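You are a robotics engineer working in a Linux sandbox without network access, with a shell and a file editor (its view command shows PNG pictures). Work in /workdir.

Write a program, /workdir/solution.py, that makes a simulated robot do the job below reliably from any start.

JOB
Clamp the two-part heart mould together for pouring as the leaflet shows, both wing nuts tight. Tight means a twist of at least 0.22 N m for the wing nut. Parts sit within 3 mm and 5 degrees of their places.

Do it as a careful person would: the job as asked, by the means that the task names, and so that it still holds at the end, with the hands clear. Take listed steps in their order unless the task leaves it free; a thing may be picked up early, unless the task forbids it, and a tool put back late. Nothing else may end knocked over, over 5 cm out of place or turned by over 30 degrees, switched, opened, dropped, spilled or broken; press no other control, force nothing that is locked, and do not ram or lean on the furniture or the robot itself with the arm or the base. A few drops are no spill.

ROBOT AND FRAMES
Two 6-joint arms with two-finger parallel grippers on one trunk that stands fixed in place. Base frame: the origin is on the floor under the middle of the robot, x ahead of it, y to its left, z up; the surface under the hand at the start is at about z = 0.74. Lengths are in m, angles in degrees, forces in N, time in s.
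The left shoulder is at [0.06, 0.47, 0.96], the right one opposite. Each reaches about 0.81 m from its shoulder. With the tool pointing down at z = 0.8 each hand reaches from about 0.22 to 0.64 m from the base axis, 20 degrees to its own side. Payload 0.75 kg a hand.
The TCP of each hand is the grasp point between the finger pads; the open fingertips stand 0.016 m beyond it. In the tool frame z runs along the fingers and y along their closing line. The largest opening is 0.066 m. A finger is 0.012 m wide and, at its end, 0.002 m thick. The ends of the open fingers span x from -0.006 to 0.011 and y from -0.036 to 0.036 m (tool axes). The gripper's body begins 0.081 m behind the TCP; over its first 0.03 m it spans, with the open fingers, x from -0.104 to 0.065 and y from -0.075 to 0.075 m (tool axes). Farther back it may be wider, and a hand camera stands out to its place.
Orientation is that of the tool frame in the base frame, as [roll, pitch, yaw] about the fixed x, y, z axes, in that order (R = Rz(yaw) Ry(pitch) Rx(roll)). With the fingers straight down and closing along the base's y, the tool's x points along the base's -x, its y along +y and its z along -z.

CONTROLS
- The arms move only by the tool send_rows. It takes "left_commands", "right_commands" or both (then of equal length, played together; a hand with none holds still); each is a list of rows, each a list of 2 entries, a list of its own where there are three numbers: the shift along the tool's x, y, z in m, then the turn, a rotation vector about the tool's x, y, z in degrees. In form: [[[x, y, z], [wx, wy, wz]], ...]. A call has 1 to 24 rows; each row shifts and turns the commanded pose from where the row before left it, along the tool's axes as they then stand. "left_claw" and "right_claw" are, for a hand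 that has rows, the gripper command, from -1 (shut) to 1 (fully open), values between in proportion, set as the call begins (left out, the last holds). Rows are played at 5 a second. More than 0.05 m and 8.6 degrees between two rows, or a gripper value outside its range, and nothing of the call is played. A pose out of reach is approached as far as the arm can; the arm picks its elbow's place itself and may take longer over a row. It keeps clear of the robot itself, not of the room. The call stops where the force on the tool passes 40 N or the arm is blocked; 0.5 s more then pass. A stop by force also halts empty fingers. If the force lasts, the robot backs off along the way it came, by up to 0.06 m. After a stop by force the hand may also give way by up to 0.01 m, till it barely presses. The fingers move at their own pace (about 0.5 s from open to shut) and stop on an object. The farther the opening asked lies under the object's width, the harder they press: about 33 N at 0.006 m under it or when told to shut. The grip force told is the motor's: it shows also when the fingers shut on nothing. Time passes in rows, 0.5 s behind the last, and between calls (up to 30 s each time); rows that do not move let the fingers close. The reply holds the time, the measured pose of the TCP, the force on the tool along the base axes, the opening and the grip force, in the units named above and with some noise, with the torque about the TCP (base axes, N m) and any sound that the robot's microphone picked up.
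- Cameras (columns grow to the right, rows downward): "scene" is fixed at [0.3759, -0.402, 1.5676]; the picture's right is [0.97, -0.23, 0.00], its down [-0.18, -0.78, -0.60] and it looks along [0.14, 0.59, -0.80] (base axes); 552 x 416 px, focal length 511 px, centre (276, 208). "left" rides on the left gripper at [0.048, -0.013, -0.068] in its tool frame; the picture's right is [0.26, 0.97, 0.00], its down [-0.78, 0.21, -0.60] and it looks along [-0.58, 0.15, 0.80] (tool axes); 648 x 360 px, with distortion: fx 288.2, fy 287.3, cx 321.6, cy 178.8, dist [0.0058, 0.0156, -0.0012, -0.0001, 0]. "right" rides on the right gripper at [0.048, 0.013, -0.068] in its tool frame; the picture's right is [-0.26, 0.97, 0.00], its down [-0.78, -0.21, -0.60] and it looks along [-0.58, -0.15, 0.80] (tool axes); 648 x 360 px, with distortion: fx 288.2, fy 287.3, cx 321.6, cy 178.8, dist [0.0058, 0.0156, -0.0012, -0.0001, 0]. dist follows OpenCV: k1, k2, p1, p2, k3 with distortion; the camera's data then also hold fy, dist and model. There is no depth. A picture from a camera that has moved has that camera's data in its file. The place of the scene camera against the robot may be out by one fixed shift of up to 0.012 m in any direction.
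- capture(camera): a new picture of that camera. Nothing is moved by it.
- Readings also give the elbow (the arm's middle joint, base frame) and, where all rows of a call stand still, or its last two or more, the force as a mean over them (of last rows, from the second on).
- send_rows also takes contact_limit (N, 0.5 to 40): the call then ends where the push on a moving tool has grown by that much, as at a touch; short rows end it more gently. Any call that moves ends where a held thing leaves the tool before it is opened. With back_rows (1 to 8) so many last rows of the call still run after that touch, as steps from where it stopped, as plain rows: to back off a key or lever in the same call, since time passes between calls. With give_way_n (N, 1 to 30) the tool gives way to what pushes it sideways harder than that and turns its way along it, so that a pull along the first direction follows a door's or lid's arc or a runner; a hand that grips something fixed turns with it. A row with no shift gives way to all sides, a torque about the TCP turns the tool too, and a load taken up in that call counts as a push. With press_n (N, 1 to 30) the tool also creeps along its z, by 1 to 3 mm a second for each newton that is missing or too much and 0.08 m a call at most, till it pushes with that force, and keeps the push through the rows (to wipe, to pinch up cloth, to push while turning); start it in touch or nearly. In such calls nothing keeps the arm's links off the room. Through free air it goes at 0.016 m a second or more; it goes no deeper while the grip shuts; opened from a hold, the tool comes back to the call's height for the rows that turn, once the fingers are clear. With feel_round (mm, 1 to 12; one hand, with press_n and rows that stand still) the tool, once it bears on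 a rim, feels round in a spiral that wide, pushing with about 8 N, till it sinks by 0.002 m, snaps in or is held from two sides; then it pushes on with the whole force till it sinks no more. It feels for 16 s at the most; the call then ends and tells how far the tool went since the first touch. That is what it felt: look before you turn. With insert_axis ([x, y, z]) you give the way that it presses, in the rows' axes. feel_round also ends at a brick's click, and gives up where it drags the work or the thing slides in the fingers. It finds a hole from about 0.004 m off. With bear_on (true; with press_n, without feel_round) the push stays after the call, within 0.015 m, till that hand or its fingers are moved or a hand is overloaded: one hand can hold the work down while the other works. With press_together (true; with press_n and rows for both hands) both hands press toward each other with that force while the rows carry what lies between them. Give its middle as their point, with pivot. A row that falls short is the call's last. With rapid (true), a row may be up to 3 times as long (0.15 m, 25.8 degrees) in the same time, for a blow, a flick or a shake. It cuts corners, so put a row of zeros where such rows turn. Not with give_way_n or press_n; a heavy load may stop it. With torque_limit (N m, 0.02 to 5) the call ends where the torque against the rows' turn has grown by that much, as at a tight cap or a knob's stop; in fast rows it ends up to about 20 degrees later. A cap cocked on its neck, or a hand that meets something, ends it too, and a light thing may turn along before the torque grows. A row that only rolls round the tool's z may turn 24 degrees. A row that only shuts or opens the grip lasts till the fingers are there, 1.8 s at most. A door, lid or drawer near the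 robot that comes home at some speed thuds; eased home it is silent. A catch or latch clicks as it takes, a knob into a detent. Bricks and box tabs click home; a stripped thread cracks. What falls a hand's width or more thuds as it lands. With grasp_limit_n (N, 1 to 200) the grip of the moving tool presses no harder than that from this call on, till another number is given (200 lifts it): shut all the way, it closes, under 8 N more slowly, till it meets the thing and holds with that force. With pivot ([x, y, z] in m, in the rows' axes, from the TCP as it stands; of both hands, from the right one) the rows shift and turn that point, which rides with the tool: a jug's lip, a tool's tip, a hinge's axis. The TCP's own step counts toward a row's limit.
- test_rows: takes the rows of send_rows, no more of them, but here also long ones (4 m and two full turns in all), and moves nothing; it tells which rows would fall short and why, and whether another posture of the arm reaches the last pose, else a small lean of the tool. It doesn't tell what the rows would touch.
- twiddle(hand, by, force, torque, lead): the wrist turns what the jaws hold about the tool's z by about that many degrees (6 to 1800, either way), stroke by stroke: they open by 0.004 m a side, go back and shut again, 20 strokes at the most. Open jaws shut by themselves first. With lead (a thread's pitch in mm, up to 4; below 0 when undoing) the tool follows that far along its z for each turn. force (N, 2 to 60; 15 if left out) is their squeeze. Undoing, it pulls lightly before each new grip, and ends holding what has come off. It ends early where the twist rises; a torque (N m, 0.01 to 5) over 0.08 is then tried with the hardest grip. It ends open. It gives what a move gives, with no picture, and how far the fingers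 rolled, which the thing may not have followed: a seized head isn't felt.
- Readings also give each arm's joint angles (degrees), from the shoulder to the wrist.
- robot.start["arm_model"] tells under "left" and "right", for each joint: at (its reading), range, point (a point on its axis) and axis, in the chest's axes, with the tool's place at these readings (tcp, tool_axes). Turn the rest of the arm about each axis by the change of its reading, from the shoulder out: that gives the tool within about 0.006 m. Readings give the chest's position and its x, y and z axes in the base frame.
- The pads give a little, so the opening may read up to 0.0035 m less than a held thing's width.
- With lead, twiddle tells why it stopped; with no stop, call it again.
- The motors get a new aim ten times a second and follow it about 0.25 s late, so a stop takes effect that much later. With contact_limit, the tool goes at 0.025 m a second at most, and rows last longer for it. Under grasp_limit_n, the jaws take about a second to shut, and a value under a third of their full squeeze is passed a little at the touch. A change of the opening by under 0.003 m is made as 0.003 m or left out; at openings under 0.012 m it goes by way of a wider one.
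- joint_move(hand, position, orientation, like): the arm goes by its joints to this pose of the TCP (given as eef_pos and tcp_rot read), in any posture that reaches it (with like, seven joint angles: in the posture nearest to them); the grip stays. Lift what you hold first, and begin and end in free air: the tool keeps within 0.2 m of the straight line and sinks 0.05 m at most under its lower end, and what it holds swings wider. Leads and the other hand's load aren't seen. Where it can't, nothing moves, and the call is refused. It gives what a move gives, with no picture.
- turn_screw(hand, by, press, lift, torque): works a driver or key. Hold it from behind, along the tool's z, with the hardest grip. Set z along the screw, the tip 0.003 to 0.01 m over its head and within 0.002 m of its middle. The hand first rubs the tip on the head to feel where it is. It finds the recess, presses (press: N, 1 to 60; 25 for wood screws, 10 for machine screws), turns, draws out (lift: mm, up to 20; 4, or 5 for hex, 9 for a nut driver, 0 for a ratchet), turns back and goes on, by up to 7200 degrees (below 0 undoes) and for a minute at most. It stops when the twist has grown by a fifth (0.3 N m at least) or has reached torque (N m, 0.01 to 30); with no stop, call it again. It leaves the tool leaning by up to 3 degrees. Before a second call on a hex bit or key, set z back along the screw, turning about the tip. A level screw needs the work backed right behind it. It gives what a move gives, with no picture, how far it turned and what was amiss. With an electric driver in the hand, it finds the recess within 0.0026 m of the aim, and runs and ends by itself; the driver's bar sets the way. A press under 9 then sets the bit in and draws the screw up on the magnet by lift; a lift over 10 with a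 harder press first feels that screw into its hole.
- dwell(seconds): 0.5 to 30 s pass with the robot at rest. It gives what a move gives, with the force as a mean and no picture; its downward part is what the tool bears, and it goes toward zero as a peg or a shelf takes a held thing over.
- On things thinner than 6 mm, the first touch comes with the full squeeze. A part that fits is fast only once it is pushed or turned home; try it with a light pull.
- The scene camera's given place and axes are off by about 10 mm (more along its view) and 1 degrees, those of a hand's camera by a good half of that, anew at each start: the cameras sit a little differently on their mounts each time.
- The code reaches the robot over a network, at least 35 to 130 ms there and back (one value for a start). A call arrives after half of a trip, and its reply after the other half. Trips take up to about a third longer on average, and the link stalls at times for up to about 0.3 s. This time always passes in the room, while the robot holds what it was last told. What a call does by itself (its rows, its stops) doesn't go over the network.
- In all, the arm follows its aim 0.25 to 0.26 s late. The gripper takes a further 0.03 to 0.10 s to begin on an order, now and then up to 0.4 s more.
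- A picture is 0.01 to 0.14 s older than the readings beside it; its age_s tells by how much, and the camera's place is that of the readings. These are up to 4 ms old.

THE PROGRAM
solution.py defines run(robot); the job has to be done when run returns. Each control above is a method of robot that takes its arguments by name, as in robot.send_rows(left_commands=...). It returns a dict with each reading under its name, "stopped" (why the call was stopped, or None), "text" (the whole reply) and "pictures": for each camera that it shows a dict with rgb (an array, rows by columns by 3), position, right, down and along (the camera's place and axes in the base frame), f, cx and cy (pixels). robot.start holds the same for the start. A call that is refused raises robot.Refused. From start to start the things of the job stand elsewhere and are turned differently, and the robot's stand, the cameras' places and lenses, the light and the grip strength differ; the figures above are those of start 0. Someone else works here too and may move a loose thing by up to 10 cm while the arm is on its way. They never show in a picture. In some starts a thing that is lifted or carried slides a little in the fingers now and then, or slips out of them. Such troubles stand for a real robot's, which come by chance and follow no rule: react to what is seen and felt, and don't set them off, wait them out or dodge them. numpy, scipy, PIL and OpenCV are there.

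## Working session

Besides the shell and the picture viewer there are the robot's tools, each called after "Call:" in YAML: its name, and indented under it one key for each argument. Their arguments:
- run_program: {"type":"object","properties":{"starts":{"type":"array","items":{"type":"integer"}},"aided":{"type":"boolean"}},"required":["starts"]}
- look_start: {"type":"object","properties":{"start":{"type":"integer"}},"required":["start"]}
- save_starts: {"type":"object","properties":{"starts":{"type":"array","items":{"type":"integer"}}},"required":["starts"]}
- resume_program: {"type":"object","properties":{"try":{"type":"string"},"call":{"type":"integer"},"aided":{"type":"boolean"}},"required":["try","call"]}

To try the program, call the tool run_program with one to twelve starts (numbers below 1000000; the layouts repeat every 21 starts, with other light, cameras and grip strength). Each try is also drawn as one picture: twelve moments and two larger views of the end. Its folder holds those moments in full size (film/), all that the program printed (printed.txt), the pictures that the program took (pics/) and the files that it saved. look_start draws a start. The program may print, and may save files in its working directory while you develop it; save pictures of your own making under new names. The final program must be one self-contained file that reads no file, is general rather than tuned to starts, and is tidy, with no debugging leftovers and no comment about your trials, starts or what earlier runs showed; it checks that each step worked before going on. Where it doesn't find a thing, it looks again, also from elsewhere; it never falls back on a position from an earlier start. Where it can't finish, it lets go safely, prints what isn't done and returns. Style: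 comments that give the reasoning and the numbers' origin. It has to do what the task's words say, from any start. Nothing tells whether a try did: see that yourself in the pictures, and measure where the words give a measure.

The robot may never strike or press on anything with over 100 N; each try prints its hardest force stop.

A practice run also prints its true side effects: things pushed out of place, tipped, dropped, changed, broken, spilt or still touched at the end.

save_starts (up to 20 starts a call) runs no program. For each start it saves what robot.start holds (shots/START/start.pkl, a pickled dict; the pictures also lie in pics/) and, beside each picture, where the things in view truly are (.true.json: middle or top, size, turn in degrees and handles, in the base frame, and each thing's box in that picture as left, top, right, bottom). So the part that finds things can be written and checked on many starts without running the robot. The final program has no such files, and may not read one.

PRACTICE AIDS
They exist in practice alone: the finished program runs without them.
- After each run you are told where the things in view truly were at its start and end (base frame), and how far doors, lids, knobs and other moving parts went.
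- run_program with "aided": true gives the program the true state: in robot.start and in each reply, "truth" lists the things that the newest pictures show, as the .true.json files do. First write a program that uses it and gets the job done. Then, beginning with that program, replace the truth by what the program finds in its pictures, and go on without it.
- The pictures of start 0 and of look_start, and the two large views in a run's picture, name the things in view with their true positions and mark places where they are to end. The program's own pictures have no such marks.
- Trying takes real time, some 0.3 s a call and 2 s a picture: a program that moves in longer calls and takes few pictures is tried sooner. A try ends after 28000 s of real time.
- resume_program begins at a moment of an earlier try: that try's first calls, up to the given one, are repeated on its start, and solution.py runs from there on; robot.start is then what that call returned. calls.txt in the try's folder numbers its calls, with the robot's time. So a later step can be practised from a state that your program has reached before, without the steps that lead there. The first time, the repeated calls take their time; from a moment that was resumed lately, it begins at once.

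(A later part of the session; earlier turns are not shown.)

```bash
cd /workdir/dev; cat src/f_arm.py
```

```text
# ---------------------------------------------------------------- moving an arm

class Trouble(Exception):
    """A step did not work out. The job looks again and tries it anew."""


class Refusal(Trouble):
    """The robot would not make a move."""


DOWN = np.array([0, 0, -1.0])


def tool_reading(reply, hand):
    return frame(reply[hand + "_eef_pos"], Rotation.from_euler("xyz", reply[hand + "_tcp_rot"], degrees=True).as_matrix())


def camera_reading(data):
    return frame(data["position"], Rotation.from_matrix(np.c_[data["right"], data["down"], data["along"]]).as_matrix())


def shoulder_of(start, hand):
    return shift(*np.round(np.add(start["arm_model"][hand]["point"][1], start["chest position"]), 3))


def mount_of(start, hand):
    return inv(tool_reading(start, hand)) @ camera_reading(start["pictures"][hand])


def across(way, length):
    """Weights for the errors that count on a line of approach. A turn about it counts at a lever of `length`."""
    weights = np.zeros((6, 6))
    weights[:3, :3], weights[3:, 3:] = np.eye(3) - np.outer(way, way), length * np.outer(way, way) + 0.005 * np.eye(3)
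    return weights


class Arm:
    """Drives one arm by its joints, with the sag and the friction of each joint allowed for."""

    def __init__(self, robot, world, hand):
        self.robot, self.world, self.hand = robot, world, hand
        self.shoulder, self.mount = shoulder_of(robot.start, hand), mount_of(robot.start, hand)
        self.mirror = np.array([-1, 1, 1, -1, 1, -1] if hand == "left" else [1] * 6)  # how the readings count each joint
        self.read(robot.start)
        self.command = self.q

    @property
    def q(self):
        return self.world.q[self.hand]

    @property
    def tool(self):
        return self.world.where(self.hand)

    @property
    def width(self):
        return self.world.opening[self.hand]

    def band(self, q):
        return friction_band(q, 0.2 * (self.world.held(self.hand) in SOFT))

    def locate(self, tool):
        """The pose readings are finer than those of the joints, so the joint angles are taken from them."""
        q = inverse(inv(self.shoulder) @ tool)[0]
        if self.reply[self.hand + "_joint angles"][5] < 0:
            q = q * [1, 1, 1, 1, -1, 1] - np.pi * np.sign(q) * [0, 0, 0, 1, 0, 1]
        self.world.moved(self.hand, q)

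    def read(self, reply):
        self.reply = reply
        self.locate(tool_reading(reply, self.hand))
        self.world.opening[self.hand] = reply[self.hand + "_grip_width"]

    def call(self, control, **arguments):
        """Gives whether the call ran to its end."""
        try:
            self.read(getattr(self.robot, control)(**arguments))
        except self.robot.Refused as refusal:
            note("REFUSED", refusal, deg(self.q), arguments)  #D
            raise Refusal(f"{control} was refused: {refusal}") from refusal
        stopped = self.reply["stopped"]
        if stopped:
            note("STOP", stopped)  #D
            self.command = self.q
            if "passed its limit" in stopped:
                raise Trouble("the hand met something")
        return not stopped

    def aim(self, command, parts=2):
        """A long move that the robot refuses may still be possible in parts."""
        T, like = self.shoulder @ forward(command), np.insert(deg(command) * self.mirror, 2, 0)
        before, self.command = self.command, command
        try:
            return self.call("joint_move", hand=self.hand, position=T[:3, 3].tolist(), like=like.tolist(),
                             orientation=Rotation.from_matrix(T[:3, :3]).as_euler("xyz", degrees=True).tolist())
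        except Refusal:
            self.command = before
            if parts == 0:
                self.world.shunned += [(self.hand, command)] * 3
                raise
            self.aim((before + command) / 2, parts - 1)
            return self.aim(command, parts - 1)

    def roll(self, angle, opening, pace=23, **limits):
        """Set the fingers, then turn the last joint alone by so many degrees, `pace` of them in a row."""
        count = min(int(np.ceil(abs(angle) / pace)), 21)
        rows = [[[0, 0, 0], [0, 0, 0]]] * 3 + [[[0, 0, 0], [0, 0, angle / max(count, 1)]]] * count
        self.command = self.command + rad([0, 0, 0, 0, 0, angle])
        claw = float(np.clip(2 * opening / WIDEST - 1, -1, 1))
        return self.call("send_rows", **{self.hand + "_commands": rows, self.hand + "_claw": claw}, **limits)

    def grip(self, opening):
        if abs(self.width - opening) > 0.002:
            self.roll(0, opening)

    def look(self, survey=False):
        """Gives the names of the things that a new picture shows."""
        self.call("dwell", seconds=0.5)  # the soft joints settle only after a move has returned
        data = self.robot.capture(camera=self.hand)["pictures"][self.hand]
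        self.locate(camera_reading(data) @ inv(self.mount))
        return self.world.see(self.hand, data, survey)

    def goto(self, q):
        """A joint that is to move is sent to the edge of its friction band, the others keep their strain."""
        middle, half = self.band(q)
        way, strained = q - self.q, np.clip(self.command - self.q - middle, -half, half)
        return self.aim(q + middle + np.where(np.abs(way) > rad(0.04), np.sign(way) * half, strained))

    def joints(self, tool):
        """Joint angles for a pose in free air, drawn toward the shoulder and kept within the joints' ranges."""
        toward = np.r_[self.shoulder[:2, 3] - tool[:2, 3], 0]
        q, reach = self.world.joints_for(self.hand, shift(*np.outer(toward / np.linalg.norm(toward), np.arange(0, 0.2, 0.002))) @ tool)
        q = q[np.argmax((reach < 0.599) & (q[:, 1] < rad(68.5)))]
        return np.clip(q, rad([-170, -100, 5, -170, 3, -171]), rad([170, 68.5, 172, 170, 123, 171]))

    def travel(self, goal):
        """Go to a pose by the lowest way that clears everything, since a slip from low down does no harm."""
        relief, name = Relief(self.world), self.world.held(self.hand)
        load = apply(self.world.pose[name], bulk(kind_of(name))) if name else np.zeros((0, 3))
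        ways, start, end = [], self.q, self.joints(goal)
        for up, down in sorted(itertools.product([0, 0.03, 0.06, 0.1, 0.15, 0.22], repeat=2), key=sum):
            way = [start] + [self.joints(raised(T, dz)) for T, dz in ((self.tool, up), (goal, down)) if dz] + [end]
            legs = [relief.gap_in_passing(self.world.tool_at(self.hand, np.linspace(a, b, 25)), self.width, load)
                    for a, b in zip(way, way[1:])]
            gap = legs[1 if up else 0].min()
            if not up and not down and np.abs(end - start).max() < rad(12):  # a short step needs no more room than its ends have
                gap += max(0, 0.015 - min(legs[0][0], legs[0][-1]))
            ways.append((min(gap, 0.012), way))
            if gap >= 0.012:
                break
        gap, way = max(ways, key=lambda w: w[0])
        note("travel", len(way) - 1, round(gap, 3))  #D
        for q in way[1:]:
            self.goto(q)

    def withdraw(self, way, distances):
        """Move along a straight line. A short first step takes up the joints' slack, which would bend the line."""
        start = self.tool
        for distance in distances:
            self.goto(self.joints(shift(*way * distance) @ start))

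    def miss(self, goal, point, q=None):
        """Shift of a point of the tool from where the goal has it, and the tool's turn from the goal's."""
        return difference(self.world.tool_at(self.hand, self.q if q is None else q) @ shift(*point), goal @ shift(*point))

    def solve(self, goal, point, joints, weights):
        """The joint angles that come nearest to the goal when only some joints move."""
        q = self.q.copy()
        for _ in range(3):
            error = weights @ self.miss(goal, point, q)
            J = np.array([weights @ self.miss(goal, point, q + 1e-5 * np.eye(6)[j]) - error for j in joints]).T / 1e-5
            q[joints] -= np.linalg.lstsq(J, error, rcond=None)[0]
        return q

    def steer(self, goal, point):
        """The waist sticks and slips by a millimetre, so the wrist makes up for its small errors."""
        q = self.joints(goal)
        if abs(q[0] - self.q[0]) < rad(0.22) and np.abs(q - self.q).max() < rad(5):
            q = np.clip(self.solve(goal, point, [1, 2, 3, 4, 5], np.diag([1, 1, 1, 0.02, 0.02, 0.02])), q - rad(3), q + rad(3))
        self.goto(q)

    def align(self, goal, point, way, tolerance, length=0.0):
        """Bring a point of the tool onto its line of approach. The wrist's joints have the finest steps."""
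        weights = across(way, length)
        trace = []  #D
        for _ in range(6):
            miss = self.miss(goal, point)
            error = np.linalg.norm(weights @ miss)
            trace.append(round(error / MM, 1))  #D
            if error < tolerance:
                break
            if error > 0.003 or np.linalg.norm(miss[3:]) > rad(2):
                self.steer(shift(*way * (miss[:3] @ way)) @ goal, point)
            else:
                self.aim(self.command + self.solve(goal, point, [3, 4, 5], weights) - self.q)
        note("  align", trace)  #D

    def advance(self, goal, point, way, step, within=0.001, nudges=1):
        """Close in on a pose along a line, in measured steps. Gives the distance left where something stops the tool.

        Sent far beyond an obstacle, the soft wrist would give way sideways. So a stalled arm is only
        nudged down, by about 2 N.
        """
        stalls, left = 0, -self.miss(goal, point)[:3] @ way
        trace = []  #D
        while left > within and stalls <= nudges:
            if stalls:
                self.aim(self.command + rad([0, 0.22, 0.12, 0, 0, 0]))
            else:
                self.steer(shift(*way * min(step - left, 0)) @ goal, point)
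            before, left = left, -self.miss(goal, point)[:3] @ way
            stalls = stalls + 1 if before - left < 0.0006 else 0
            trace.append(tuple((self.miss(goal, point)[:3] / MM).round(1).tolist()))  #D
        note("  advance", trace)  #D
        return left

    def settle(self, goal, point, length, within, least=0):
        """Lower a part into its seat. Where it comes down on a rim, the wrist drags it to and fro until it drops in."""
        left, drag, k = self.advance(goal, point, DOWN, 0.003, nudges=0), 0.001, 0
        while k < least or left > within and k < 14:
            k += 1
            # Steps by the golden angle cross the middle each time, and cover a disc of 2 mm radius evenly.
            aside, start = 0.00055 * np.sqrt(k) * np.array([np.cos(2.4 * k), np.sin(2.4 * k)]), self.miss(goal, point)[:2]
            way, spin = aside - start, 0.001 * np.sin(1.5 * k) / length if length else 0
            pulled = np.r_[aside + drag * way / np.linalg.norm(way), 0, 0, 0, spin]
            q = self.solve(nudged(goal @ shift(*point), pulled) @ shift(*-point), point, [3, 4, 5], across(DOWN, length))
            middle, half = self.band(q)
            self.aim(np.r_[self.command[:3] + rad([0, 0.015, 0]), (q + middle + np.sign(q - self.q) * half)[3:]])
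            miss, before = self.miss(goal, point), left
            # The wrist yields about 1 mm to a newton, so it has to aim beyond the spot by as much as the rim drags.
            left, drag = miss[2], np.clip(drag + 0.6 * (aside - miss[:2]) @ way / np.linalg.norm(way), 0, 0.0035)
            note("  feel", aside / MM, miss[:3] / MM, round(drag / MM, 1))  #D
            if before - left > 0.001:
                left = self.advance(goal, point, DOWN, 0.003, nudges=0)
        if k:  # take the wrist's strain off the part
            self.aim(np.r_[self.command[:3], (self.q + self.band(self.q)[0])[3:]])
        return left
```

Call:
run_program:
  starts: [0,1,2,3,5,6,8,9,10,12,18,20]
  aided: true

```text
start 0: the program ran to its end; ended at 172 s after 169 calls; force stops 0; side effects: none; picture: runs/034_start0/film.png
truly, at the start (base frame, m): clamp base middle [0.487, 0.135, 0.774], turned -87.0 degrees; pink mould half middle [0.378, 0.087, 0.75], turned 82.0 degrees; core pin middle [0.553, -0.101, 0.765], turned -107.0 degrees; core pin middle [0.541, -0.139, 0.765], turned -107.0 degrees; blue mould half middle [0.559, 0.323, 0.749], turned 8.0 degrees; clamp bar middle [0.589, 0.068, 0.756], turned -93.0 degrees; pouring funnel middle [0.425, -0.075, 0.765], turned 125.0 degrees; wing nut middle [0.352, -0.028, 0.748], turned -154.0 degrees; wing nut middle [0.645, -0.176, 0.748], turned 172.0 degrees; parts block middle [0.54, -0.144, 0.75], turned -107.0 degrees; clamp bar rest middle [0.589, 0.068, 0.746], turned -93.0 degrees
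truly, at the end (base frame, m): clamp base middle [0.487, 0.135, 0.774], turned -87.0 degrees; pink mould half middle [0.488, 0.135, 0.762], turned -87.0 degrees; core pin middle [0.553, -0.101, 0.765], turned -107.0 degrees; core pin middle [0.326, 0.004, 0.757], turned -80.0 degrees; blue mould half middle [0.559, 0.323, 0.749], turned 8.0 degrees; clamp bar middle [0.589, 0.068, 0.756], turned -93.0 degrees; pouring funnel middle [0.425, -0.075, 0.765], turned 125.0 degrees; wing nut middle [0.352, -0.028, 0.748], turned -154.0 degrees; wing nut middle [0.645, -0.176, 0.748], turned 172.0 degrees; parts block middle [0.54, -0.144, 0.75], turned -107.0 degrees; clamp bar rest middle [0.589, 0.068, 0.746], turned -93.0 degrees

start 1: the program ran to its end; ended at 951 s after 845 calls; force stops 0; side effects: none; picture: runs/034_start1/film.png
truly, at the start (base frame, m): clamp base middle [0.341, 0.02, 0.774], turned 141.0 degrees; pink mould half middle [0.339, 0.224, 0.75], turned 92.0 degrees; blue mould half middle [0.567, 0.227, 0.749], turned -99.0 degrees; clamp bar middle [0.617, -0.018, 0.756], turned -66.0 degrees; pouring funnel middle [0.512, -0.371, 0.765], turned 27.0 degrees; wing nut middle [0.522, 0.123, 0.748], turned 12.0 degrees; wing nut middle [0.298, -0.332, 0.748], turned 161.0 degrees; clamp bar rest middle [0.617, -0.018, 0.746], turned -66.0 degrees; parts block middle [0.533, -0.208, 0.75], turned -126.0 degrees; cottage ridge beam middle [0.514, 0.36, 0.746], turned -90.0 degrees
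truly, at the end (base frame, m): clamp base middle [0.341, 0.02, 0.774], turned 140.0 degrees; pink mould half middle [0.342, 0.02, 0.762], turned 140.0 degrees; blue mould half middle [0.342, 0.02, 0.781], turned -40.0 degrees; clamp bar middle [0.341, 0.021, 0.794], turned 140.0 degrees; pouring funnel middle [0.342, 0.02, 0.805], turned -145.0 degrees; wing nut middle [0.281, 0.07, 0.808], turned 22.0 degrees; wing nut middle [0.401, -0.03, 0.808], turned -179.0 degrees; cottage roof slab middle [0.514, 0.433, 0.754], turned 90.0 degrees; cottage ridge beam middle [0.514, 0.36, 0.746], turned -90.0 degrees; cottage roof slab middle [0.514, 0.512, 0.754], turned -90.0 degrees; parts block middle [0.533, -0.208, 0.75], turned -126.0 degrees

start 2: the program ran to its end; ended at 778 s after 627 calls; force stops 0; side effects: none; picture: runs/034_start2/film.png
truly, at the start (base frame, m): clamp base middle [0.436, -0.011, 0.774], turned 83.0 degrees; pink mould half middle [0.456, 0.248, 0.75], turned 79.0 degrees; core pin middle [0.579, -0.12, 0.765], turned -91.0 degrees; core pin middle [0.578, -0.16, 0.765], turned -91.0 degrees; blue mould half middle [0.608, 0.273, 0.749], turned 77.0 degrees; clamp bar middle [0.577, 0.028, 0.756], turned -116.0 degrees; pouring funnel middle [0.441, -0.223, 0.765], turned 131.0 degrees; wing nut middle [0.503, -0.336, 0.748], turned 156.0 degrees; wing nut middle [0.284, -0.036, 0.748], turned -170.0 degrees; clamp bar rest middle [0.577, 0.028, 0.746], turned -116.0 degrees
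truly, at the end (base frame, m): clamp base middle [0.436, -0.011, 0.774], turned 83.0 degrees; pink mould half middle [0.436, -0.011, 0.762], turned -97.0 degrees; blue mould half middle [0.436, -0.01, 0.781], turned 83.0 degrees; clamp bar middle [0.436, -0.01, 0.794], turned -97.0 degrees; pouring funnel middle [0.436, -0.01, 0.805], turned -3.0 degrees; wing nut middle [0.426, -0.088, 0.808], turned 72.0 degrees; wing nut middle [0.445, 0.067, 0.808], turned 1.0 degrees; cottage ridge beam middle [0.514, 0.41, 0.746], turned -90.0 degrees; cottage roof slab middle [0.514, 0.483, 0.754], turned 90.0 degrees; cottage roof slab middle [0.514, 0.562, 0.754], turned -90.0 degrees

start 3: the program ran to its end; ended at 905 s after 803 calls; force stops 0; side effects: none; picture: runs/034_start3/film.png
truly, at the start (base frame, m): clamp base middle [0.517, -0.01, 0.774], turned -98.0 degrees; pink mould half middle [0.462, 0.203, 0.75], turned -45.0 degrees; core pin middle [0.527, -0.202, 0.765], turned -100.0 degrees; core pin middle [0.521, -0.242, 0.765], turned -100.0 degrees; blue mould half middle [0.631, 0.205, 0.749], turned -57.0 degrees; clamp bar middle [0.639, -0.15, 0.756], turned -100.0 degrees; pouring funnel middle [0.409, -0.296, 0.765], turned -106.0 degrees; wing nut middle [0.347, -0.038, 0.748], turned -55.0 degrees; wing nut middle [0.349, -0.163, 0.748], turned 63.0 degrees; parts block middle [0.52, -0.247, 0.75], turned -100.0 degrees; cottage ridge beam middle [0.514, 0.31, 0.746], turned -90.0 degrees
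truly, at the end (base frame, m): clamp base middle [0.517, -0.011, 0.774], turned -98.0 degrees; pink mould half middle [0.517, -0.01, 0.762], turned 82.0 degrees; blue mould half middle [0.518, -0.009, 0.781], turned 82.0 degrees; clamp bar middle [0.517, -0.01, 0.794], turned -98.0 degrees; pouring funnel middle [0.518, -0.009, 0.805], turned 121.0 degrees; wing nut middle [0.506, -0.088, 0.808], turned 101.0 degrees; wing nut middle [0.528, 0.067, 0.808], turned -79.0 degrees; cottage roof slab middle [0.514, 0.462, 0.754], turned -90.0 degrees; cottage roof slab middle [0.514, 0.383, 0.754], turned 90.0 degrees; cottage ridge beam middle [0.514, 0.31, 0.746], turned -90.0 degrees; cottage base middle [0.519, 0.597, 0.752], turned -90.0 degrees; parts block middle [0.519, -0.247, 0.75], turned -98.0 degrees

start 5: the program ran to its end; ended at 271 s after 260 calls; force stops 0; side effects: none; picture: runs/034_start5/film.png
truly, at the start (base frame, m): clamp base middle [0.404, 0.005, 0.774], turned 32.0 degrees; pink mould half middle [0.317, 0.217, 0.75], turned 80.0 degrees; core pin middle [0.562, -0.143, 0.765], turned -102.0 degrees; core pin middle [0.554, -0.183, 0.765], turned -102.0 degrees; blue mould half middle [0.446, 0.295, 0.749], turned 67.0 degrees; clamp bar middle [0.594, 0.045, 0.756], turned -93.0 degrees; pouring funnel middle [0.289, -0.246, 0.765], turned 37.0 degrees; wing nut middle [0.635, -0.105, 0.748], turned 95.0 degrees; wing nut middle [0.57, -0.324, 0.748], turned 21.0 degrees; parts block middle [0.553, -0.188, 0.75], turned -102.0 degrees; clamp bar rest middle [0.594, 0.045, 0.746], turned -93.0 degrees
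truly, at the end (base frame, m): clamp base middle [0.404, 0.005, 0.774], turned 32.0 degrees; pink mould half middle [0.404, 0.005, 0.762], turned -148.0 degrees; blue mould half middle [0.281, 0.093, 0.749], turned 101.0 degrees; clamp bar middle [0.594, 0.045, 0.756], turned -93.0 degrees; pouring funnel middle [0.289, -0.246, 0.765], turned 37.0 degrees; wing nut middle [0.635, -0.105, 0.748], turned 95.0 degrees; wing nut middle [0.57, -0.324, 0.748], turned 21.0 degrees; clamp bar rest middle [0.594, 0.045, 0.746], turned -93.0 degrees; cottage ridge beam middle [0.514, 0.41, 0.746], turned -90.0 degrees; cottage roof slab middle [0.514, 0.483, 0.754], turned 90.0 degrees; parts block middle [0.554, -0.187, 0.75], turned -102.0 degrees; cottage roof slab middle [0.514, 0.562, 0.754], turned -90.0 degrees

start 6: the program ran to its end; ended at 834 s after 708 calls; force stops 0; side effects: none; picture: runs/034_start6/film.png
truly, at the start (base frame, m): clamp base middle [0.408, -0.009, 0.774], turned -117.0 degrees; pink mould half middle [0.388, 0.301, 0.75], turned 177.0 degrees; core pin middle [0.572, -0.135, 0.765], turned -91.0 degrees; core pin middle [0.572, -0.175, 0.765], turned -91.0 degrees; blue mould half middle [0.528, 0.208, 0.749], turned 13.0 degrees; clamp bar middle [0.585, 0.039, 0.756], turned -60.0 degrees; pouring funnel middle [0.651, -0.238, 0.765], turned -10.0 degrees; wing nut middle [0.466, -0.212, 0.748], turned 143.0 degrees; wing nut middle [0.441, -0.268, 0.748], turned 30.0 degrees; parts block middle [0.572, -0.18, 0.75], turned -91.0 degrees; clamp bar rest middle [0.585, 0.039, 0.746], turned -60.0 degrees
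truly, at the end (base frame, m): clamp base middle [0.408, -0.009, 0.774], turned -117.0 degrees; pink mould half middle [0.409, -0.008, 0.762], turned -117.0 degrees; blue mould half middle [0.41, -0.008, 0.781], turned -117.0 degrees; clamp bar middle [0.408, -0.008, 0.794], turned -117.0 degrees; pouring funnel middle [0.409, -0.008, 0.805], turned 20.0 degrees; wing nut middle [0.372, -0.078, 0.808], turned 18.0 degrees; wing nut middle [0.444, 0.061, 0.808], turned 122.0 degrees; cottage ridge beam middle [0.514, 0.41, 0.746], turned -90.0 degrees; cottage roof slab middle [0.514, 0.483, 0.754], turned 90.0 degrees; cottage roof slab middle [0.514, 0.562, 0.754], turned -90.0 degrees

start 8: the program ran to its end; ended at 775 s after 645 calls; force stops 0; side effects: none; picture: runs/034_start8/film.png
truly, at the start (base frame, m): clamp base middle [0.426, -0.039, 0.774], turned 154.0 degrees; pink mould half middle [0.415, 0.115, 0.75], turned 166.0 degrees; core pin middle [0.579, -0.137, 0.765], turned -90.0 degrees; core pin middle [0.579, -0.177, 0.765], turned -90.0 degrees; blue mould half middle [0.578, 0.226, 0.749], turned 20.0 degrees; clamp bar middle [0.601, 0.069, 0.756], turned -94.0 degrees; pouring funnel middle [0.33, -0.248, 0.765], turned 82.0 degrees; wing nut middle [0.507, -0.243, 0.748], turned 73.0 degrees; wing nut middle [0.656, -0.195, 0.748], turned -44.0 degrees; parts block middle [0.579, -0.182, 0.75], turned -90.0 degrees; clamp bar rest middle [0.601, 0.069, 0.746], turned -94.0 degrees
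truly, at the end (base frame, m): clamp base middle [0.426, -0.04, 0.774], turned 153.0 degrees; pink mould half middle [0.426, -0.04, 0.762], turned 153.0 degrees; blue mould half middle [0.426, -0.04, 0.781], turned -27.0 degrees; clamp bar middle [0.426, -0.039, 0.794], turned -27.0 degrees; pouring funnel middle [0.426, -0.04, 0.805], turned -32.0 degrees; wing nut middle [0.356, -0.005, 0.808], turned 116.0 degrees; wing nut middle [0.495, -0.074, 0.808], turned 106.0 degrees; cottage ridge beam middle [0.514, 0.411, 0.746], turned -90.0 degrees; cottage roof slab middle [0.514, 0.483, 0.754], turned 90.0 degrees; cottage roof slab middle [0.514, 0.563, 0.754], turned -90.0 degrees

start 9: the program ran to its end; ended at 556 s after 587 calls; force stops 0; side effects: none; picture: runs/034_start9/film.png
truly, at the start (base frame, m): clamp base middle [0.366, -0.091, 0.774], turned 55.0 degrees; pink mould half middle [0.451, 0.281, 0.75], turned 9.0 degrees; core pin middle [0.584, -0.073, 0.765], turned -93.0 degrees; core pin middle [0.582, -0.113, 0.765], turned -93.0 degrees; blue mould half middle [0.622, 0.274, 0.749], turned -175.0 degrees; clamp bar middle [0.533, 0.12, 0.756], turned -88.0 degrees; pouring funnel middle [0.511, -0.255, 0.765], turned 106.0 degrees; wing nut middle [0.369, 0.172, 0.748], turned 20.0 degrees; wing nut middle [0.506, -0.022, 0.748], turned -4.0 degrees; clamp bar rest middle [0.533, 0.12, 0.746], turned -88.0 degrees; parts block middle [0.582, -0.118, 0.75], turned -93.0 degrees
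truly, at the end (base frame, m): clamp base middle [0.367, -0.091, 0.774], turned 55.0 degrees; pink mould half middle [0.366, -0.091, 0.762], turned -125.0 degrees; blue mould half middle [0.366, -0.091, 0.781], turned 56.0 degrees; clamp bar middle [0.316, 0.043, 0.744], turned 75.0 degrees; pouring funnel middle [0.511, -0.255, 0.765], turned 106.0 degrees; wing nut middle [0.369, 0.172, 0.748], turned 20.0 degrees; wing nut middle [0.506, -0.022, 0.748], turned -4.0 degrees; clamp bar rest middle [0.534, 0.12, 0.746], turned -88.0 degrees; parts block middle [0.582, -0.119, 0.75], turned -93.0 degrees

start 10: the program ran to its end; ended at 844 s after 727 calls; force stops 0; side effects: none; picture: runs/034_start10/film.png
truly, at the start (base frame, m): clamp base middle [0.335, 0.02, 0.774], turned 94.0 degrees; pink mould half middle [0.392, 0.24, 0.75], turned 77.0 degrees; core pin middle [0.563, -0.148, 0.765], turned -86.0 degrees; core pin middle [0.566, -0.188, 0.765], turned -86.0 degrees; blue mould half middle [0.561, 0.213, 0.749], turned -141.0 degrees; clamp bar middle [0.541, 0.026, 0.756], turned -116.0 degrees; pouring funnel middle [0.665, -0.174, 0.765], turned -120.0 degrees; wing nut middle [0.463, -0.233, 0.748], turned 49.0 degrees; wing nut middle [0.376, -0.15, 0.748], turned 73.0 degrees; parts block middle [0.566, -0.193, 0.75], turned -86.0 degrees; clamp bar rest middle [0.541, 0.026, 0.746], turned -116.0 degrees; cottage ridge beam middle [0.514, 0.41, 0.746], turned -90.0 degrees
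truly, at the end (base frame, m): clamp base middle [0.335, 0.021, 0.774], turned 94.0 degrees; pink mould half middle [0.335, 0.021, 0.762], turned 94.0 degrees; blue mould half middle [0.336, 0.02, 0.781], turned 94.0 degrees; clamp bar middle [0.335, 0.021, 0.794], turned -85.0 degrees; pouring funnel middle [0.336, 0.02, 0.805], turned -131.0 degrees; wing nut middle [0.329, 0.099, 0.808], turned -57.0 degrees; wing nut middle [0.341, -0.056, 0.808], turned 102.0 degrees

start 12: the program ran to its end; ended at 289 s after 286 calls; force stops 0; side effects: none; picture: runs/034_start12/film.png
truly, at the start (base frame, m): clamp base middle [0.444, 0.001, 0.774], turned -10.0 degrees; pink mould half middle [0.416, 0.188, 0.75], turned 6.0 degrees; core pin middle [0.528, -0.299, 0.765], turned -89.0 degrees; core pin middle [0.529, -0.339, 0.765], turned -89.0 degrees; blue mould half middle [0.582, 0.202, 0.749], turned 55.0 degrees; clamp bar middle [0.623, -0.04, 0.756], turned -89.0 degrees; pouring funnel middle [0.423, -0.135, 0.765], turned -25.0 degrees; wing nut middle [0.28, -0.255, 0.748], turned -139.0 degrees; wing nut middle [0.558, -0.146, 0.748], turned 2.0 degrees; parts block middle [0.529, -0.344, 0.75], turned -89.0 degrees; cottage ridge beam middle [0.514, 0.31, 0.746], turned -90.0 degrees; clamp bar rest middle [0.623, -0.04, 0.746], turned -89.0 degrees; cottage roof slab middle [0.514, 0.383, 0.754], turned 90.0 degrees
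truly, at the end (base frame, m): clamp base middle [0.444, 0.001, 0.774], turned -10.0 degrees; pink mould half middle [0.445, 0.001, 0.762], turned 170.0 degrees; core pin middle [0.415, 0.004, 0.769], turned 9.0 degrees; core pin middle [0.475, -0.005, 0.772], turned 69.0 degrees; blue mould half middle [0.582, 0.202, 0.749], turned 55.0 degrees; clamp bar middle [0.623, -0.04, 0.756], turned -89.0 degrees; pouring funnel middle [0.423, -0.135, 0.765], turned -25.0 degrees; wing nut middle [0.28, -0.255, 0.748], turned -139.0 degrees; wing nut middle [0.558, -0.146, 0.748], turned 2.0 degrees; clamp bar rest middle [0.623, -0.04, 0.746], turned -89.0 degrees; cottage ridge beam middle [0.514, 0.31, 0.746], turned -90.0 degrees; parts block middle [0.526, -0.344, 0.75], turned -90.0 degrees; cottage roof slab middle [0.514, 0.462, 0.754], turned -90.0 degrees; cottage roof slab middle [0.514, 0.383, 0.754], turned 90.0 degrees; heart mould leaflet middle [0.791, -0.04, 0.873], turned -89.0 degrees; cottage base middle [0.519, 0.597, 0.752], turned -90.0 degrees

start 18: the program ran to its end; ended at 280 s after 249 calls; force stops 0; side effects: none; picture: runs/034_start18/film.png
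truly, at the start (base frame, m): clamp base middle [0.371, 0.219, 0.774], turned -163.0 degrees; pink mould half middle [0.416, 0.407, 0.75], turned -137.0 degrees; core pin middle [0.592, -0.046, 0.765], turned -82.0 degrees; core pin middle [0.597, -0.085, 0.765], turned -82.0 degrees; blue mould half middle [0.658, 0.381, 0.749], turned 11.0 degrees; clamp bar middle [0.541, 0.187, 0.756], turned -86.0 degrees; pouring funnel middle [0.462, -0.154, 0.765], turned 116.0 degrees; wing nut middle [0.367, -0.062, 0.748], turned -170.0 degrees; wing nut middle [0.478, 0.112, 0.748], turned 98.0 degrees; cottage ridge beam middle [0.514, 0.51, 0.746], turned -90.0 degrees; clamp bar rest middle [0.541, 0.187, 0.746], turned -86.0 degrees; cottage roof slab middle [0.514, 0.583, 0.754], turned 90.0 degrees; parts block middle [0.598, -0.09, 0.75], turned -82.0 degrees; cottage roof heart middle [0.649, 0.522, 0.764], turned -90.0 degrees; cottage roof slab middle [0.514, 0.662, 0.754], turned -90.0 degrees; cottage chimney middle [0.649, 0.597, 0.756], turned -90.0 degrees
truly, at the end (base frame, m): clamp base middle [0.371, 0.219, 0.774], turned -163.0 degrees; pink mould half middle [0.371, 0.219, 0.762], turned -163.0 degrees; core pin middle [0.592, -0.046, 0.765], turned -82.0 degrees; core pin middle [0.379, 0.089, 0.757], turned -60.0 degrees; blue mould half middle [0.658, 0.381, 0.749], turned 11.0 degrees; clamp bar middle [0.541, 0.187, 0.756], turned -86.0 degrees; pouring funnel middle [0.462, -0.154, 0.765], turned 116.0 degrees; wing nut middle [0.367, -0.062, 0.748], turned -170.0 degrees; wing nut middle [0.478, 0.112, 0.748], turned 98.0 degrees; parts block middle [0.598, -0.09, 0.75], turned -82.0 degrees; heart mould leaflet middle [0.79, 0.051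, 0.873], turned -89.0 degrees; clamp bar rest middle [0.541, 0.187, 0.746], turned -86.0 degrees; cottage ridge beam middle [0.514, 0.51, 0.746], turned -90.0 degrees; cottage roof slab middle [0.514, 0.583, 0.754], turned 90.0 degrees; cottage roof slab middle [0.514, 0.662, 0.754], turned -90.0 degrees

start 20: the program ran to its end; ended at 844 s after 683 calls; force stops 0; side effects: none; picture: runs/034_start20/film.png
truly, at the start (base frame, m): clamp base middle [0.418, 0.067, 0.774], turned 60.0 degrees; pink mould half middle [0.418, 0.302, 0.75], turned -68.0 degrees; core pin middle [0.551, -0.105, 0.765], turned -97.0 degrees; core pin middle [0.547, -0.145, 0.765], turned -97.0 degrees; blue mould half middle [0.579, 0.308, 0.749], turned 138.0 degrees; clamp bar middle [0.595, 0.101, 0.756], turned -108.0 degrees; pouring funnel middle [0.744, -0.299, 0.765], turned -36.0 degrees; wing nut middle [0.547, -0.263, 0.748], turned -151.0 degrees; wing nut middle [0.41, -0.088, 0.748], turned -124.0 degrees; parts block middle [0.546, -0.15, 0.75], turned -97.0 degrees
truly, at the end (base frame, m): clamp base middle [0.417, 0.067, 0.774], turned 60.0 degrees; pink mould half middle [0.417, 0.068, 0.762], turned 60.0 degrees; blue mould half middle [0.418, 0.068, 0.781], turned 60.0 degrees; clamp bar middle [0.417, 0.068, 0.794], turned -120.0 degrees; wing nut middle [0.456, 0.135, 0.808], turned -99.0 degrees; cottage ridge beam middle [0.514, 0.41, 0.746], turned -90.0 degrees; cottage roof slab middle [0.514, 0.483, 0.754], turned 90.0 degrees
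```

```bash
cd /workdir/dev; cat src/e_plan.py
```

```text
# ---------------------------------------------------------------- room for the hand

WIDEST = 0.066


def finger_points(opening):
    """Points all over both fingers, in the tool's frame."""
    points = []
    for z in (16.5, 11, 5, -2, -10, -19, -29, -40, -52, -65):
        back, front = np.interp(z, [-60, -39.5, 16.5], [-28, -22, -1.8]), np.interp(z, [-50, -24.5, 16.5], [22, 16.3, 8.2])
        outer = np.interp(z, [-70, -24.5, 16.5], [42, 19.7, 2])
        points.append(grid(np.linspace(back, front, 3), np.linspace(0, outer, 2 if z > -15 else 3), [z]))
    return np.vstack([finger(np.vstack(points), side, opening) for side in (-1, 1)]) * MM


# The gripper's rail, the box on one side of it, the camera on the other, and the wrist.
BODY = np.vstack([grid([-28, 0, 28], np.linspace(-75, 75, 8), [-78]),
                  grid([-104, -84, -64, -44], [-24, 0, 24], [-81]), grid([-104], [-24, 0, 24], [-105, -130]),
                  grid([40, 64], [-28, -10, 10, 28], [-56]), grid([66], [-28, 0, 28], [-80, -105]),
                  grid([-45, 0, 45], [-45, 0, 45], [-140, -200])]) * MM


class Relief:
    """Height map of all that stands on the table, but for one thing and what the hands hold."""

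    def __init__(self, world, without=None):
        heights = world.clutter.copy()
        for name in world.things():
            if name != without and world.parent[name] not in HANDS:
                for V, _ in shape_of(name).pieces:
                    points, mask = apply(world.where(name), V), np.zeros(MAP_SIZE, np.float32)
                    cells = np.round((points[:, :2] - MAP_CORNER) / CELL).astype(np.int32)[:, ::-1]
                    cv2.fillConvexPoly(mask, cv2.convexHull(cells), points[:, 2].max() - TABLE)
                    heights = np.maximum(heights, mask)
        # Widened, so that nothing slips between the points that stand for the hand.
        self.near, self.wide = (TABLE + cv2.dilate(heights, cv2.getStructuringElement(cv2.MORPH_ELLIPSE, (k, k))) for k in (5, 15))

    @staticmethod
    def above(heights, poses, points):
        """How far the lowest of the points stays over the map, for each pose."""
        points = apply(poses, points)
        i, j = (np.clip(((points[..., k] - MAP_CORNER[k]) / CELL + 0.5).astype(int), 0, MAP_SIZE[k] - 1) for k in (0, 1))
        return (points[..., 2] - heights[i, j]).min(-1)

    def gap(self, tools, opening):
        """Room under a hand at work: the fingers may come close, the body keeps 8 mm more."""
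        return np.minimum(self.above(self.near, tools, finger_points(opening)), self.above(self.wide, tools, BODY) - 0.008)

    def gap_in_passing(self, tools, opening, load):
        return self.above(self.wide, tools, np.vstack([finger_points(opening), BODY, load]))


def bulk(kind):
    """Points on the box round a part, no more than 15 mm apart."""
    low, high = SHAPES[kind].corners.min(0), SHAPES[kind].corners.max(0)
    return grid(*[np.linspace(a, b, int((b - a) / 0.015) + 2) for a, b in zip(low, high)])


def strain(world, hand, tools):
    """Cost of the arm's posture; infinite where it is out of reach or near a joint's end.

    Close to full stretch the tool's height wanders by millimetres, and with the wrist nearly
    straight its first and last joints swing wildly.
    """
    q, reach = world.joints_for(hand, tools)
    _, shoulder, elbow, roll, bend, spin = np.moveaxis(deg(q), -1, 0)
    possible = ((reach < 0.597) & (shoulder < 66) & (elbow < 155) & (np.abs(roll) < 105)
                & (bend > 14) & (bend < 121) & (np.abs(spin) < 167))
    excess = [(reach - 0.54) / 0.025, np.abs(roll) / 70, (35 - bend) / 15, (bend - 105) / 15, (np.abs(spin) - 150) / 15]
    shunned = sum(8 * np.exp(-(np.abs(q - other).max(-1) / rad(15)) ** 2) for h, other in world.shunned if h == hand)
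    return np.where(possible, sum(np.maximum(x, 0) ** 2 for x in excess) + shunned, np.inf)


def lean(tools):
    return deg(np.arccos(np.clip(-tools[..., 2, 2], -1, 1)))


def effort(world, relief, hand, tools, opening):
    """Cost of working at these tool poses, with the ways in and out: straight up, and back along the fingers."""
    cost = strain(world, hand, tools) + (lean(tools) / 28) ** 2
    for away in (lambda T: raised(T, 0.04), lambda T: T @ shift(z=-0.05)):
        ok = np.isfinite(cost)
        cost[ok] += 0.2 * strain(world, hand, away(tools[ok]))
    for back in (0, 0.015, 0.03):
        for part in np.array_split(np.flatnonzero(np.isfinite(cost)), len(cost) // 5000 + 1):
            cost[part] += np.where(relief.gap(tools[part] @ shift(z=-back), opening) < -0.2 * MM, np.inf, 0)
    return cost


# ---------------------------------------------------------------- grasps

def grasp(point, angle, depth, flip):
    """Tool pose in a part's frame, closing along its y, with `point` `depth` mm behind the fingertips.

    The tool leans `angle` degrees from the part's z, and `flip` chooses the camera's side.
    """
    return shift(*np.array(point) * MM) @ turn(1, np.pi + rad(angle)) @ turn(2, np.pi * flip) @ shift(-PADS[0], 0, (depth - 16.5) * MM)


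def flat_grasps(lowest, offsets=(0,)):
    """Across a slab's width, the lower corner of the fingertips `lowest` mm over its underside."""
    return [(grasp((x, 0, lowest + 5 * abs(np.sin(rad(a)))), a, 0, 0), abs(x) / 25)
            for x in offsets for a in range(-50, 51, 5)]


def askew(point, swivel, cant, angle):
    """A grasp that is turned by `swivel` about the vertical and tipped by `cant` toward one finger.

    The lower corner of the higher fingertip is level with `point`.
    """
    drop = 5 * abs(np.sin(rad(angle))) - 30 * abs(np.sin(rad(cant)))
    return shift(*np.array(point) * MM) @ shift(z=drop * MM) @ turn(2, rad(swivel)) @ turn(0, rad(cant)) @ grasp((0, 0, 0), angle, 0, 0)


def rough_flat_grasps(offsets, heights, swivels):
    return [(askew((x, 0, z), swivel, cant, angle), (swivel / 14) ** 2 + (cant / 8) ** 2 + (x / offsets[-1]) ** 2 + (z - heights[0]) / 8)
            for x, z, swivel, cant, angle in grid(np.r_[offsets, -np.array(offsets[1:])], heights, np.r_[swivels, -np.array(swivels[1:])],
                                                  [0, -6, 6, -12, 12], [0, -15, 15, -30, 30, -36, 36, -40, 40, -44, 44, -48, 48])]


class Grip:
    """How a kind of part is taken: the opening before, the width read when it is held, and the grasps with their costs.

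    Rough grasps are off centre or askew. They reach farther, but only serve to fetch a part nearer.
    """

    def __init__(self, opening, width, symmetries, grasps, rough=()):
        self.opening, self.width, self.symmetries = opening, width, np.array(symmetries)
        self.grasps, self.costs = (np.array(column) for column in zip(*grasps))
        self.rough, self.rough_costs = (np.array(column) for column in zip(*(rough or grasps)))


EITHER_WAY, SPINS = [np.eye(4), HALF_TURN], turn(2, rad(np.arange(0, 360, 10)))
GRIPS = {
    # The fingertips stay over the fence, over the pink half and over the blue half, which is wider than the bar.
    "pink": Grip(WIDEST, (0.051, 0.057), EITHER_WAY, flat_grasps(7), rough_flat_grasps([0, 15, 30], [4, 9, 14], [0, 7, 14, 20])),
    "blue": Grip(WIDEST, (0.051, 0.057), EITHER_WAY, flat_grasps(6), rough_flat_grasps([0, 15, 30], [4, 8.5, 13], [0, 7, 14, 20])),
    "bar": Grip(0.058, (0.040, 0.045), EITHER_WAY, flat_grasps(1.8, (0, -20, 20, -40, 40)),
                rough_flat_grasps([0, 30, 55, 76], [-1, 1.8, 3.5], [0, 10, 20, 28])),
    # A standing pin is taken near its top. A lying one leaves room only for the very tips.
    "pin": Grip(0.024, (0.003, 0.0065), [*SPINS, *(SPINS @ shift(z=34 * MM) @ turn(0, np.pi))],
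                [(grasp((0, 0, 28.5), a, 5.5, f), 0) for a in range(0, 56, 5) for f in (0, 1)]
                + [(grasp((-2.4, 0, 25), a, -5 * np.cos(rad(a)) / np.sin(rad(a)), f), 2) for a in (50, 55, 60, 90) for f in (0, 1)]),
    # A nut is taken by its wing tips, from any side: that lets it be stood up.
    "nut": Grip(0.054, (0.0345, 0.040), EITHER_WAY,
                [(turn(2, np.pi / 2) @ grasp((0, 0, 15), a, d, f), c) for a in range(0, 181, 5) for f in (0, 1) for d, c in [(5.5, 0), (4, 1)]],
                [(turn(0, -np.pi / 2) @ askew((0, -z, -6.9), 90 + side * swivel, 0, angle), cost) for side in (-1, 1) for angle in range(-45, 46, 5)
                 for swivel, z, cost in [(12, 14, 0.5), (24, 13, 2), (66, 9, 3), (78, 8, 1.5), (90, 8, 1)]]),
    "funnel": Grip(WIDEST, (0.044, 0.050), SPINS, [(grasp((0, 0, 45), a, 8, f), 0) for a in range(0, 66, 5) for f in (0, 1)])}

# How a part may be set down on the way: (tilt when let go, tilt it comes to rest in, cost of the detour).
# A nut let go up to some 45 degrees off upright falls onto its foot, which spares the hand that much lean.
DETOURS = dict(pink=[(0, 0, 3)], blue=[(0, 0, 3)], bar=[(0, 0, 4)], pin=[(0, 0, 7), (90, 90, 6)],
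               nut=[(0, 0, 3), (18, 0, 3.3), (33, 0, 4.5), (90, 90, 4), (117, 117, 6)], funnel=[(0, 0, 6), (65, 65, 8)])


class Route:
    """The cheapest way to get a thing to a goal pose, with either hand and as many new grips as it takes."""

    def __init__(self, world, name, goal):
        self.world, self.name, self.kind, self.grip = world, name, kind_of(name), GRIPS[kind_of(name)]
        self.lead_to(goal)
        self.origin, self.tries = world.where(name), 0
        self.rough, self.opening, grasps = False, self.grip.opening, self.grip.grasps
        taking = self.costs(self.pose())[0] + np.tile(self.grip.costs, 2)
        total = direct = taking + self.at_goal()
        if total.min() > 4.5:  # below that no detour can be cheaper
            total = taking + self.with_detours()
        if total.min() > 14:
            fetching = self.costs(self.pose(), grasps=self.grip.rough, opening=WIDEST)[0] + np.tile(self.grip.rough_costs, 2)
            fetching += 5 + min([onward.min() for *_, onward in self.stops], default=np.inf)
            if fetching.min() < total.min():
                total, grasps, self.rough, self.opening = fetching, self.grip.rough, True, WIDEST
        self.cost, self.hand, self.grasp = total.min(), HANDS[total.argmin() // len(grasps)], grasps[total.argmin() % len(grasps)]
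        self.direct = self.cost >= direct.min()

    def pose(self):
        """The pose that grasps refer to. A lying nut that has rolled onto one wing is taken as if it lay level."""
        T = self.world.where(self.name)
        if self.kind == "nut" and abs(T[2, 2]) < 0.8:
            return T @ turn(2, -np.arctan(T[2, 0] / T[2, 1]))
        return T

    def lead_to(self, goal):
        self.goals = goal @ (SPINS[:18] if self.kind == "nut" else np.eye(4)[None])  # a nut fits at any turn
        self.relief, self.stops = Relief(self.world, self.name), []

    def at_goal(self):
        """Lean counts twice where the part has to fit."""
        return self.costs(np.eye(4), self.goals).min(0) + np.tile((lean(self.grip.grasps) / 25) ** 2, 2)

    def costs(self, pose, spots=np.eye(4)[None], grasps=None, hands=HANDS, opening=None):
        """Cost of each hand and grasp (columns) at the thing in a pose, carried over to each spot (rows)."""
        grasps, opening = self.grip.grasps if grasps is None else grasps, opening or self.grip.opening
        tools = pose @ self.grip.symmetries[:, None] @ grasps
        turns, which = np.nonzero(lean(tools) < 58)
        lowest = apply(spots[0] @ tools[turns, which], np.vstack([finger_points(opening), BODY]))[..., 2].min(-1)
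        turns, which = turns[lowest > TABLE - 0.2 * MM], which[lowest > TABLE - 0.2 * MM]
        tools = (spots[:, None] @ tools[turns, which]).reshape(-1, 4, 4)
        out = np.full((len(hands), len(grasps), len(spots)), np.inf)
        for h, hand in enumerate(hands):
            np.minimum.at(out[h], which, effort(self.world, self.relief, hand, tools, opening).reshape(len(spots), -1).T)
        return out.reshape(-1, len(spots)).T

    def with_detours(self):
        """Cost to the goal from each hand and grasp, by value iteration over the free spots of the table."""
        tables = []
        for dropped, rested, cost in DETOURS[self.kind]:
            yaws = [0] if rested == 0 and self.kind in ROUND else np.arange(0, 360 if dropped else 180, 20)
            step = 0.03 if self.kind == "bar" else 0.045  # there are few places for the long bar
            x, y, yaw = grid(np.arange(0.24, 0.58, step), np.arange(-0.405, 0.41, step), rad(yaws)).T
            spots, put, get = on_table(x, y, yaw), resting(self.kind, dropped), resting(self.kind, rested)
            points = apply(get, bulk(self.kind))
            spots = spots[self.relief.above(self.relief.wide, spots, points * [1.05, 1.15, 0]) > -MM]
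            if len(spots):
                taking = self.costs(get, spots)
                tables.append((spots, put, get, taking if dropped == rested else self.costs(put, spots), taking, cost))
        ahead = direct = self.at_goal()
        for _ in range(4):
            self.stops = [(spots, put, get, cost + (taking + np.tile(self.grip.costs, 2) + ahead).min(1))
                          for spots, put, get, _, taking, cost in tables]
            ahead = np.min([direct] + [(table[3] + stop[3][:, None]).min(0) for table, stop in zip(tables, self.stops)], 0)
        return ahead

    def best_turn(self, poses, grasp):
        """Of all poses that look like these, the one that suits the hand best with this grasp, and its cost."""
        poses = (poses[..., None, :, :] @ self.grip.symmetries).reshape(-1, 4, 4)
        costs = effort(self.world, self.relief, self.hand, poses @ grasp, self.opening)
        return poses[costs.argmin()], costs.min()

    def destination(self, aside):
        """Where to take the thing as it now sits in the hand: (pose, pose it will come to rest in, or None at the goal)."""
        held, here = inv(self.world.pose[self.name]), self.world.where(self.name)[:2, 3]
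        pose, cost = self.best_turn(self.goals, held)
        cost += np.inf if self.rough or aside else (lean(held) / 25) ** 2
        if not self.stops and cost > 12:
            self.with_detours()
        options = [(cost, pose, None)]
        for spots, put, get, onward in self.stops:
            # Where the fingertips stand out under the part, it is let go that much over the table.
            over = MM - min(0, apply(put @ self.grip.symmetries @ held, finger_points(self.opening))[..., 2].min(1).max())
            if over < 0.014:
                costs = self.costs(raised(put, over), spots, held[None], [self.hand], self.opening)[:, 0] + onward + (over / 0.004) ** 2
                k = (costs + np.linalg.norm(spots[:, :2, 3] - here, axis=1)).argmin()
                pose = self.best_turn(raised(spots[k] @ put, over), held)[0]
                options.append((costs[k], raised(pose, -MM), spots[k] @ get @ inv(raised(spots[k] @ put, over)) @ pose))
        cost, pose, rest = min(options, key=lambda option: option[0])
        return (pose, rest) if np.isfinite(cost) else (self.origin, self.origin)
```

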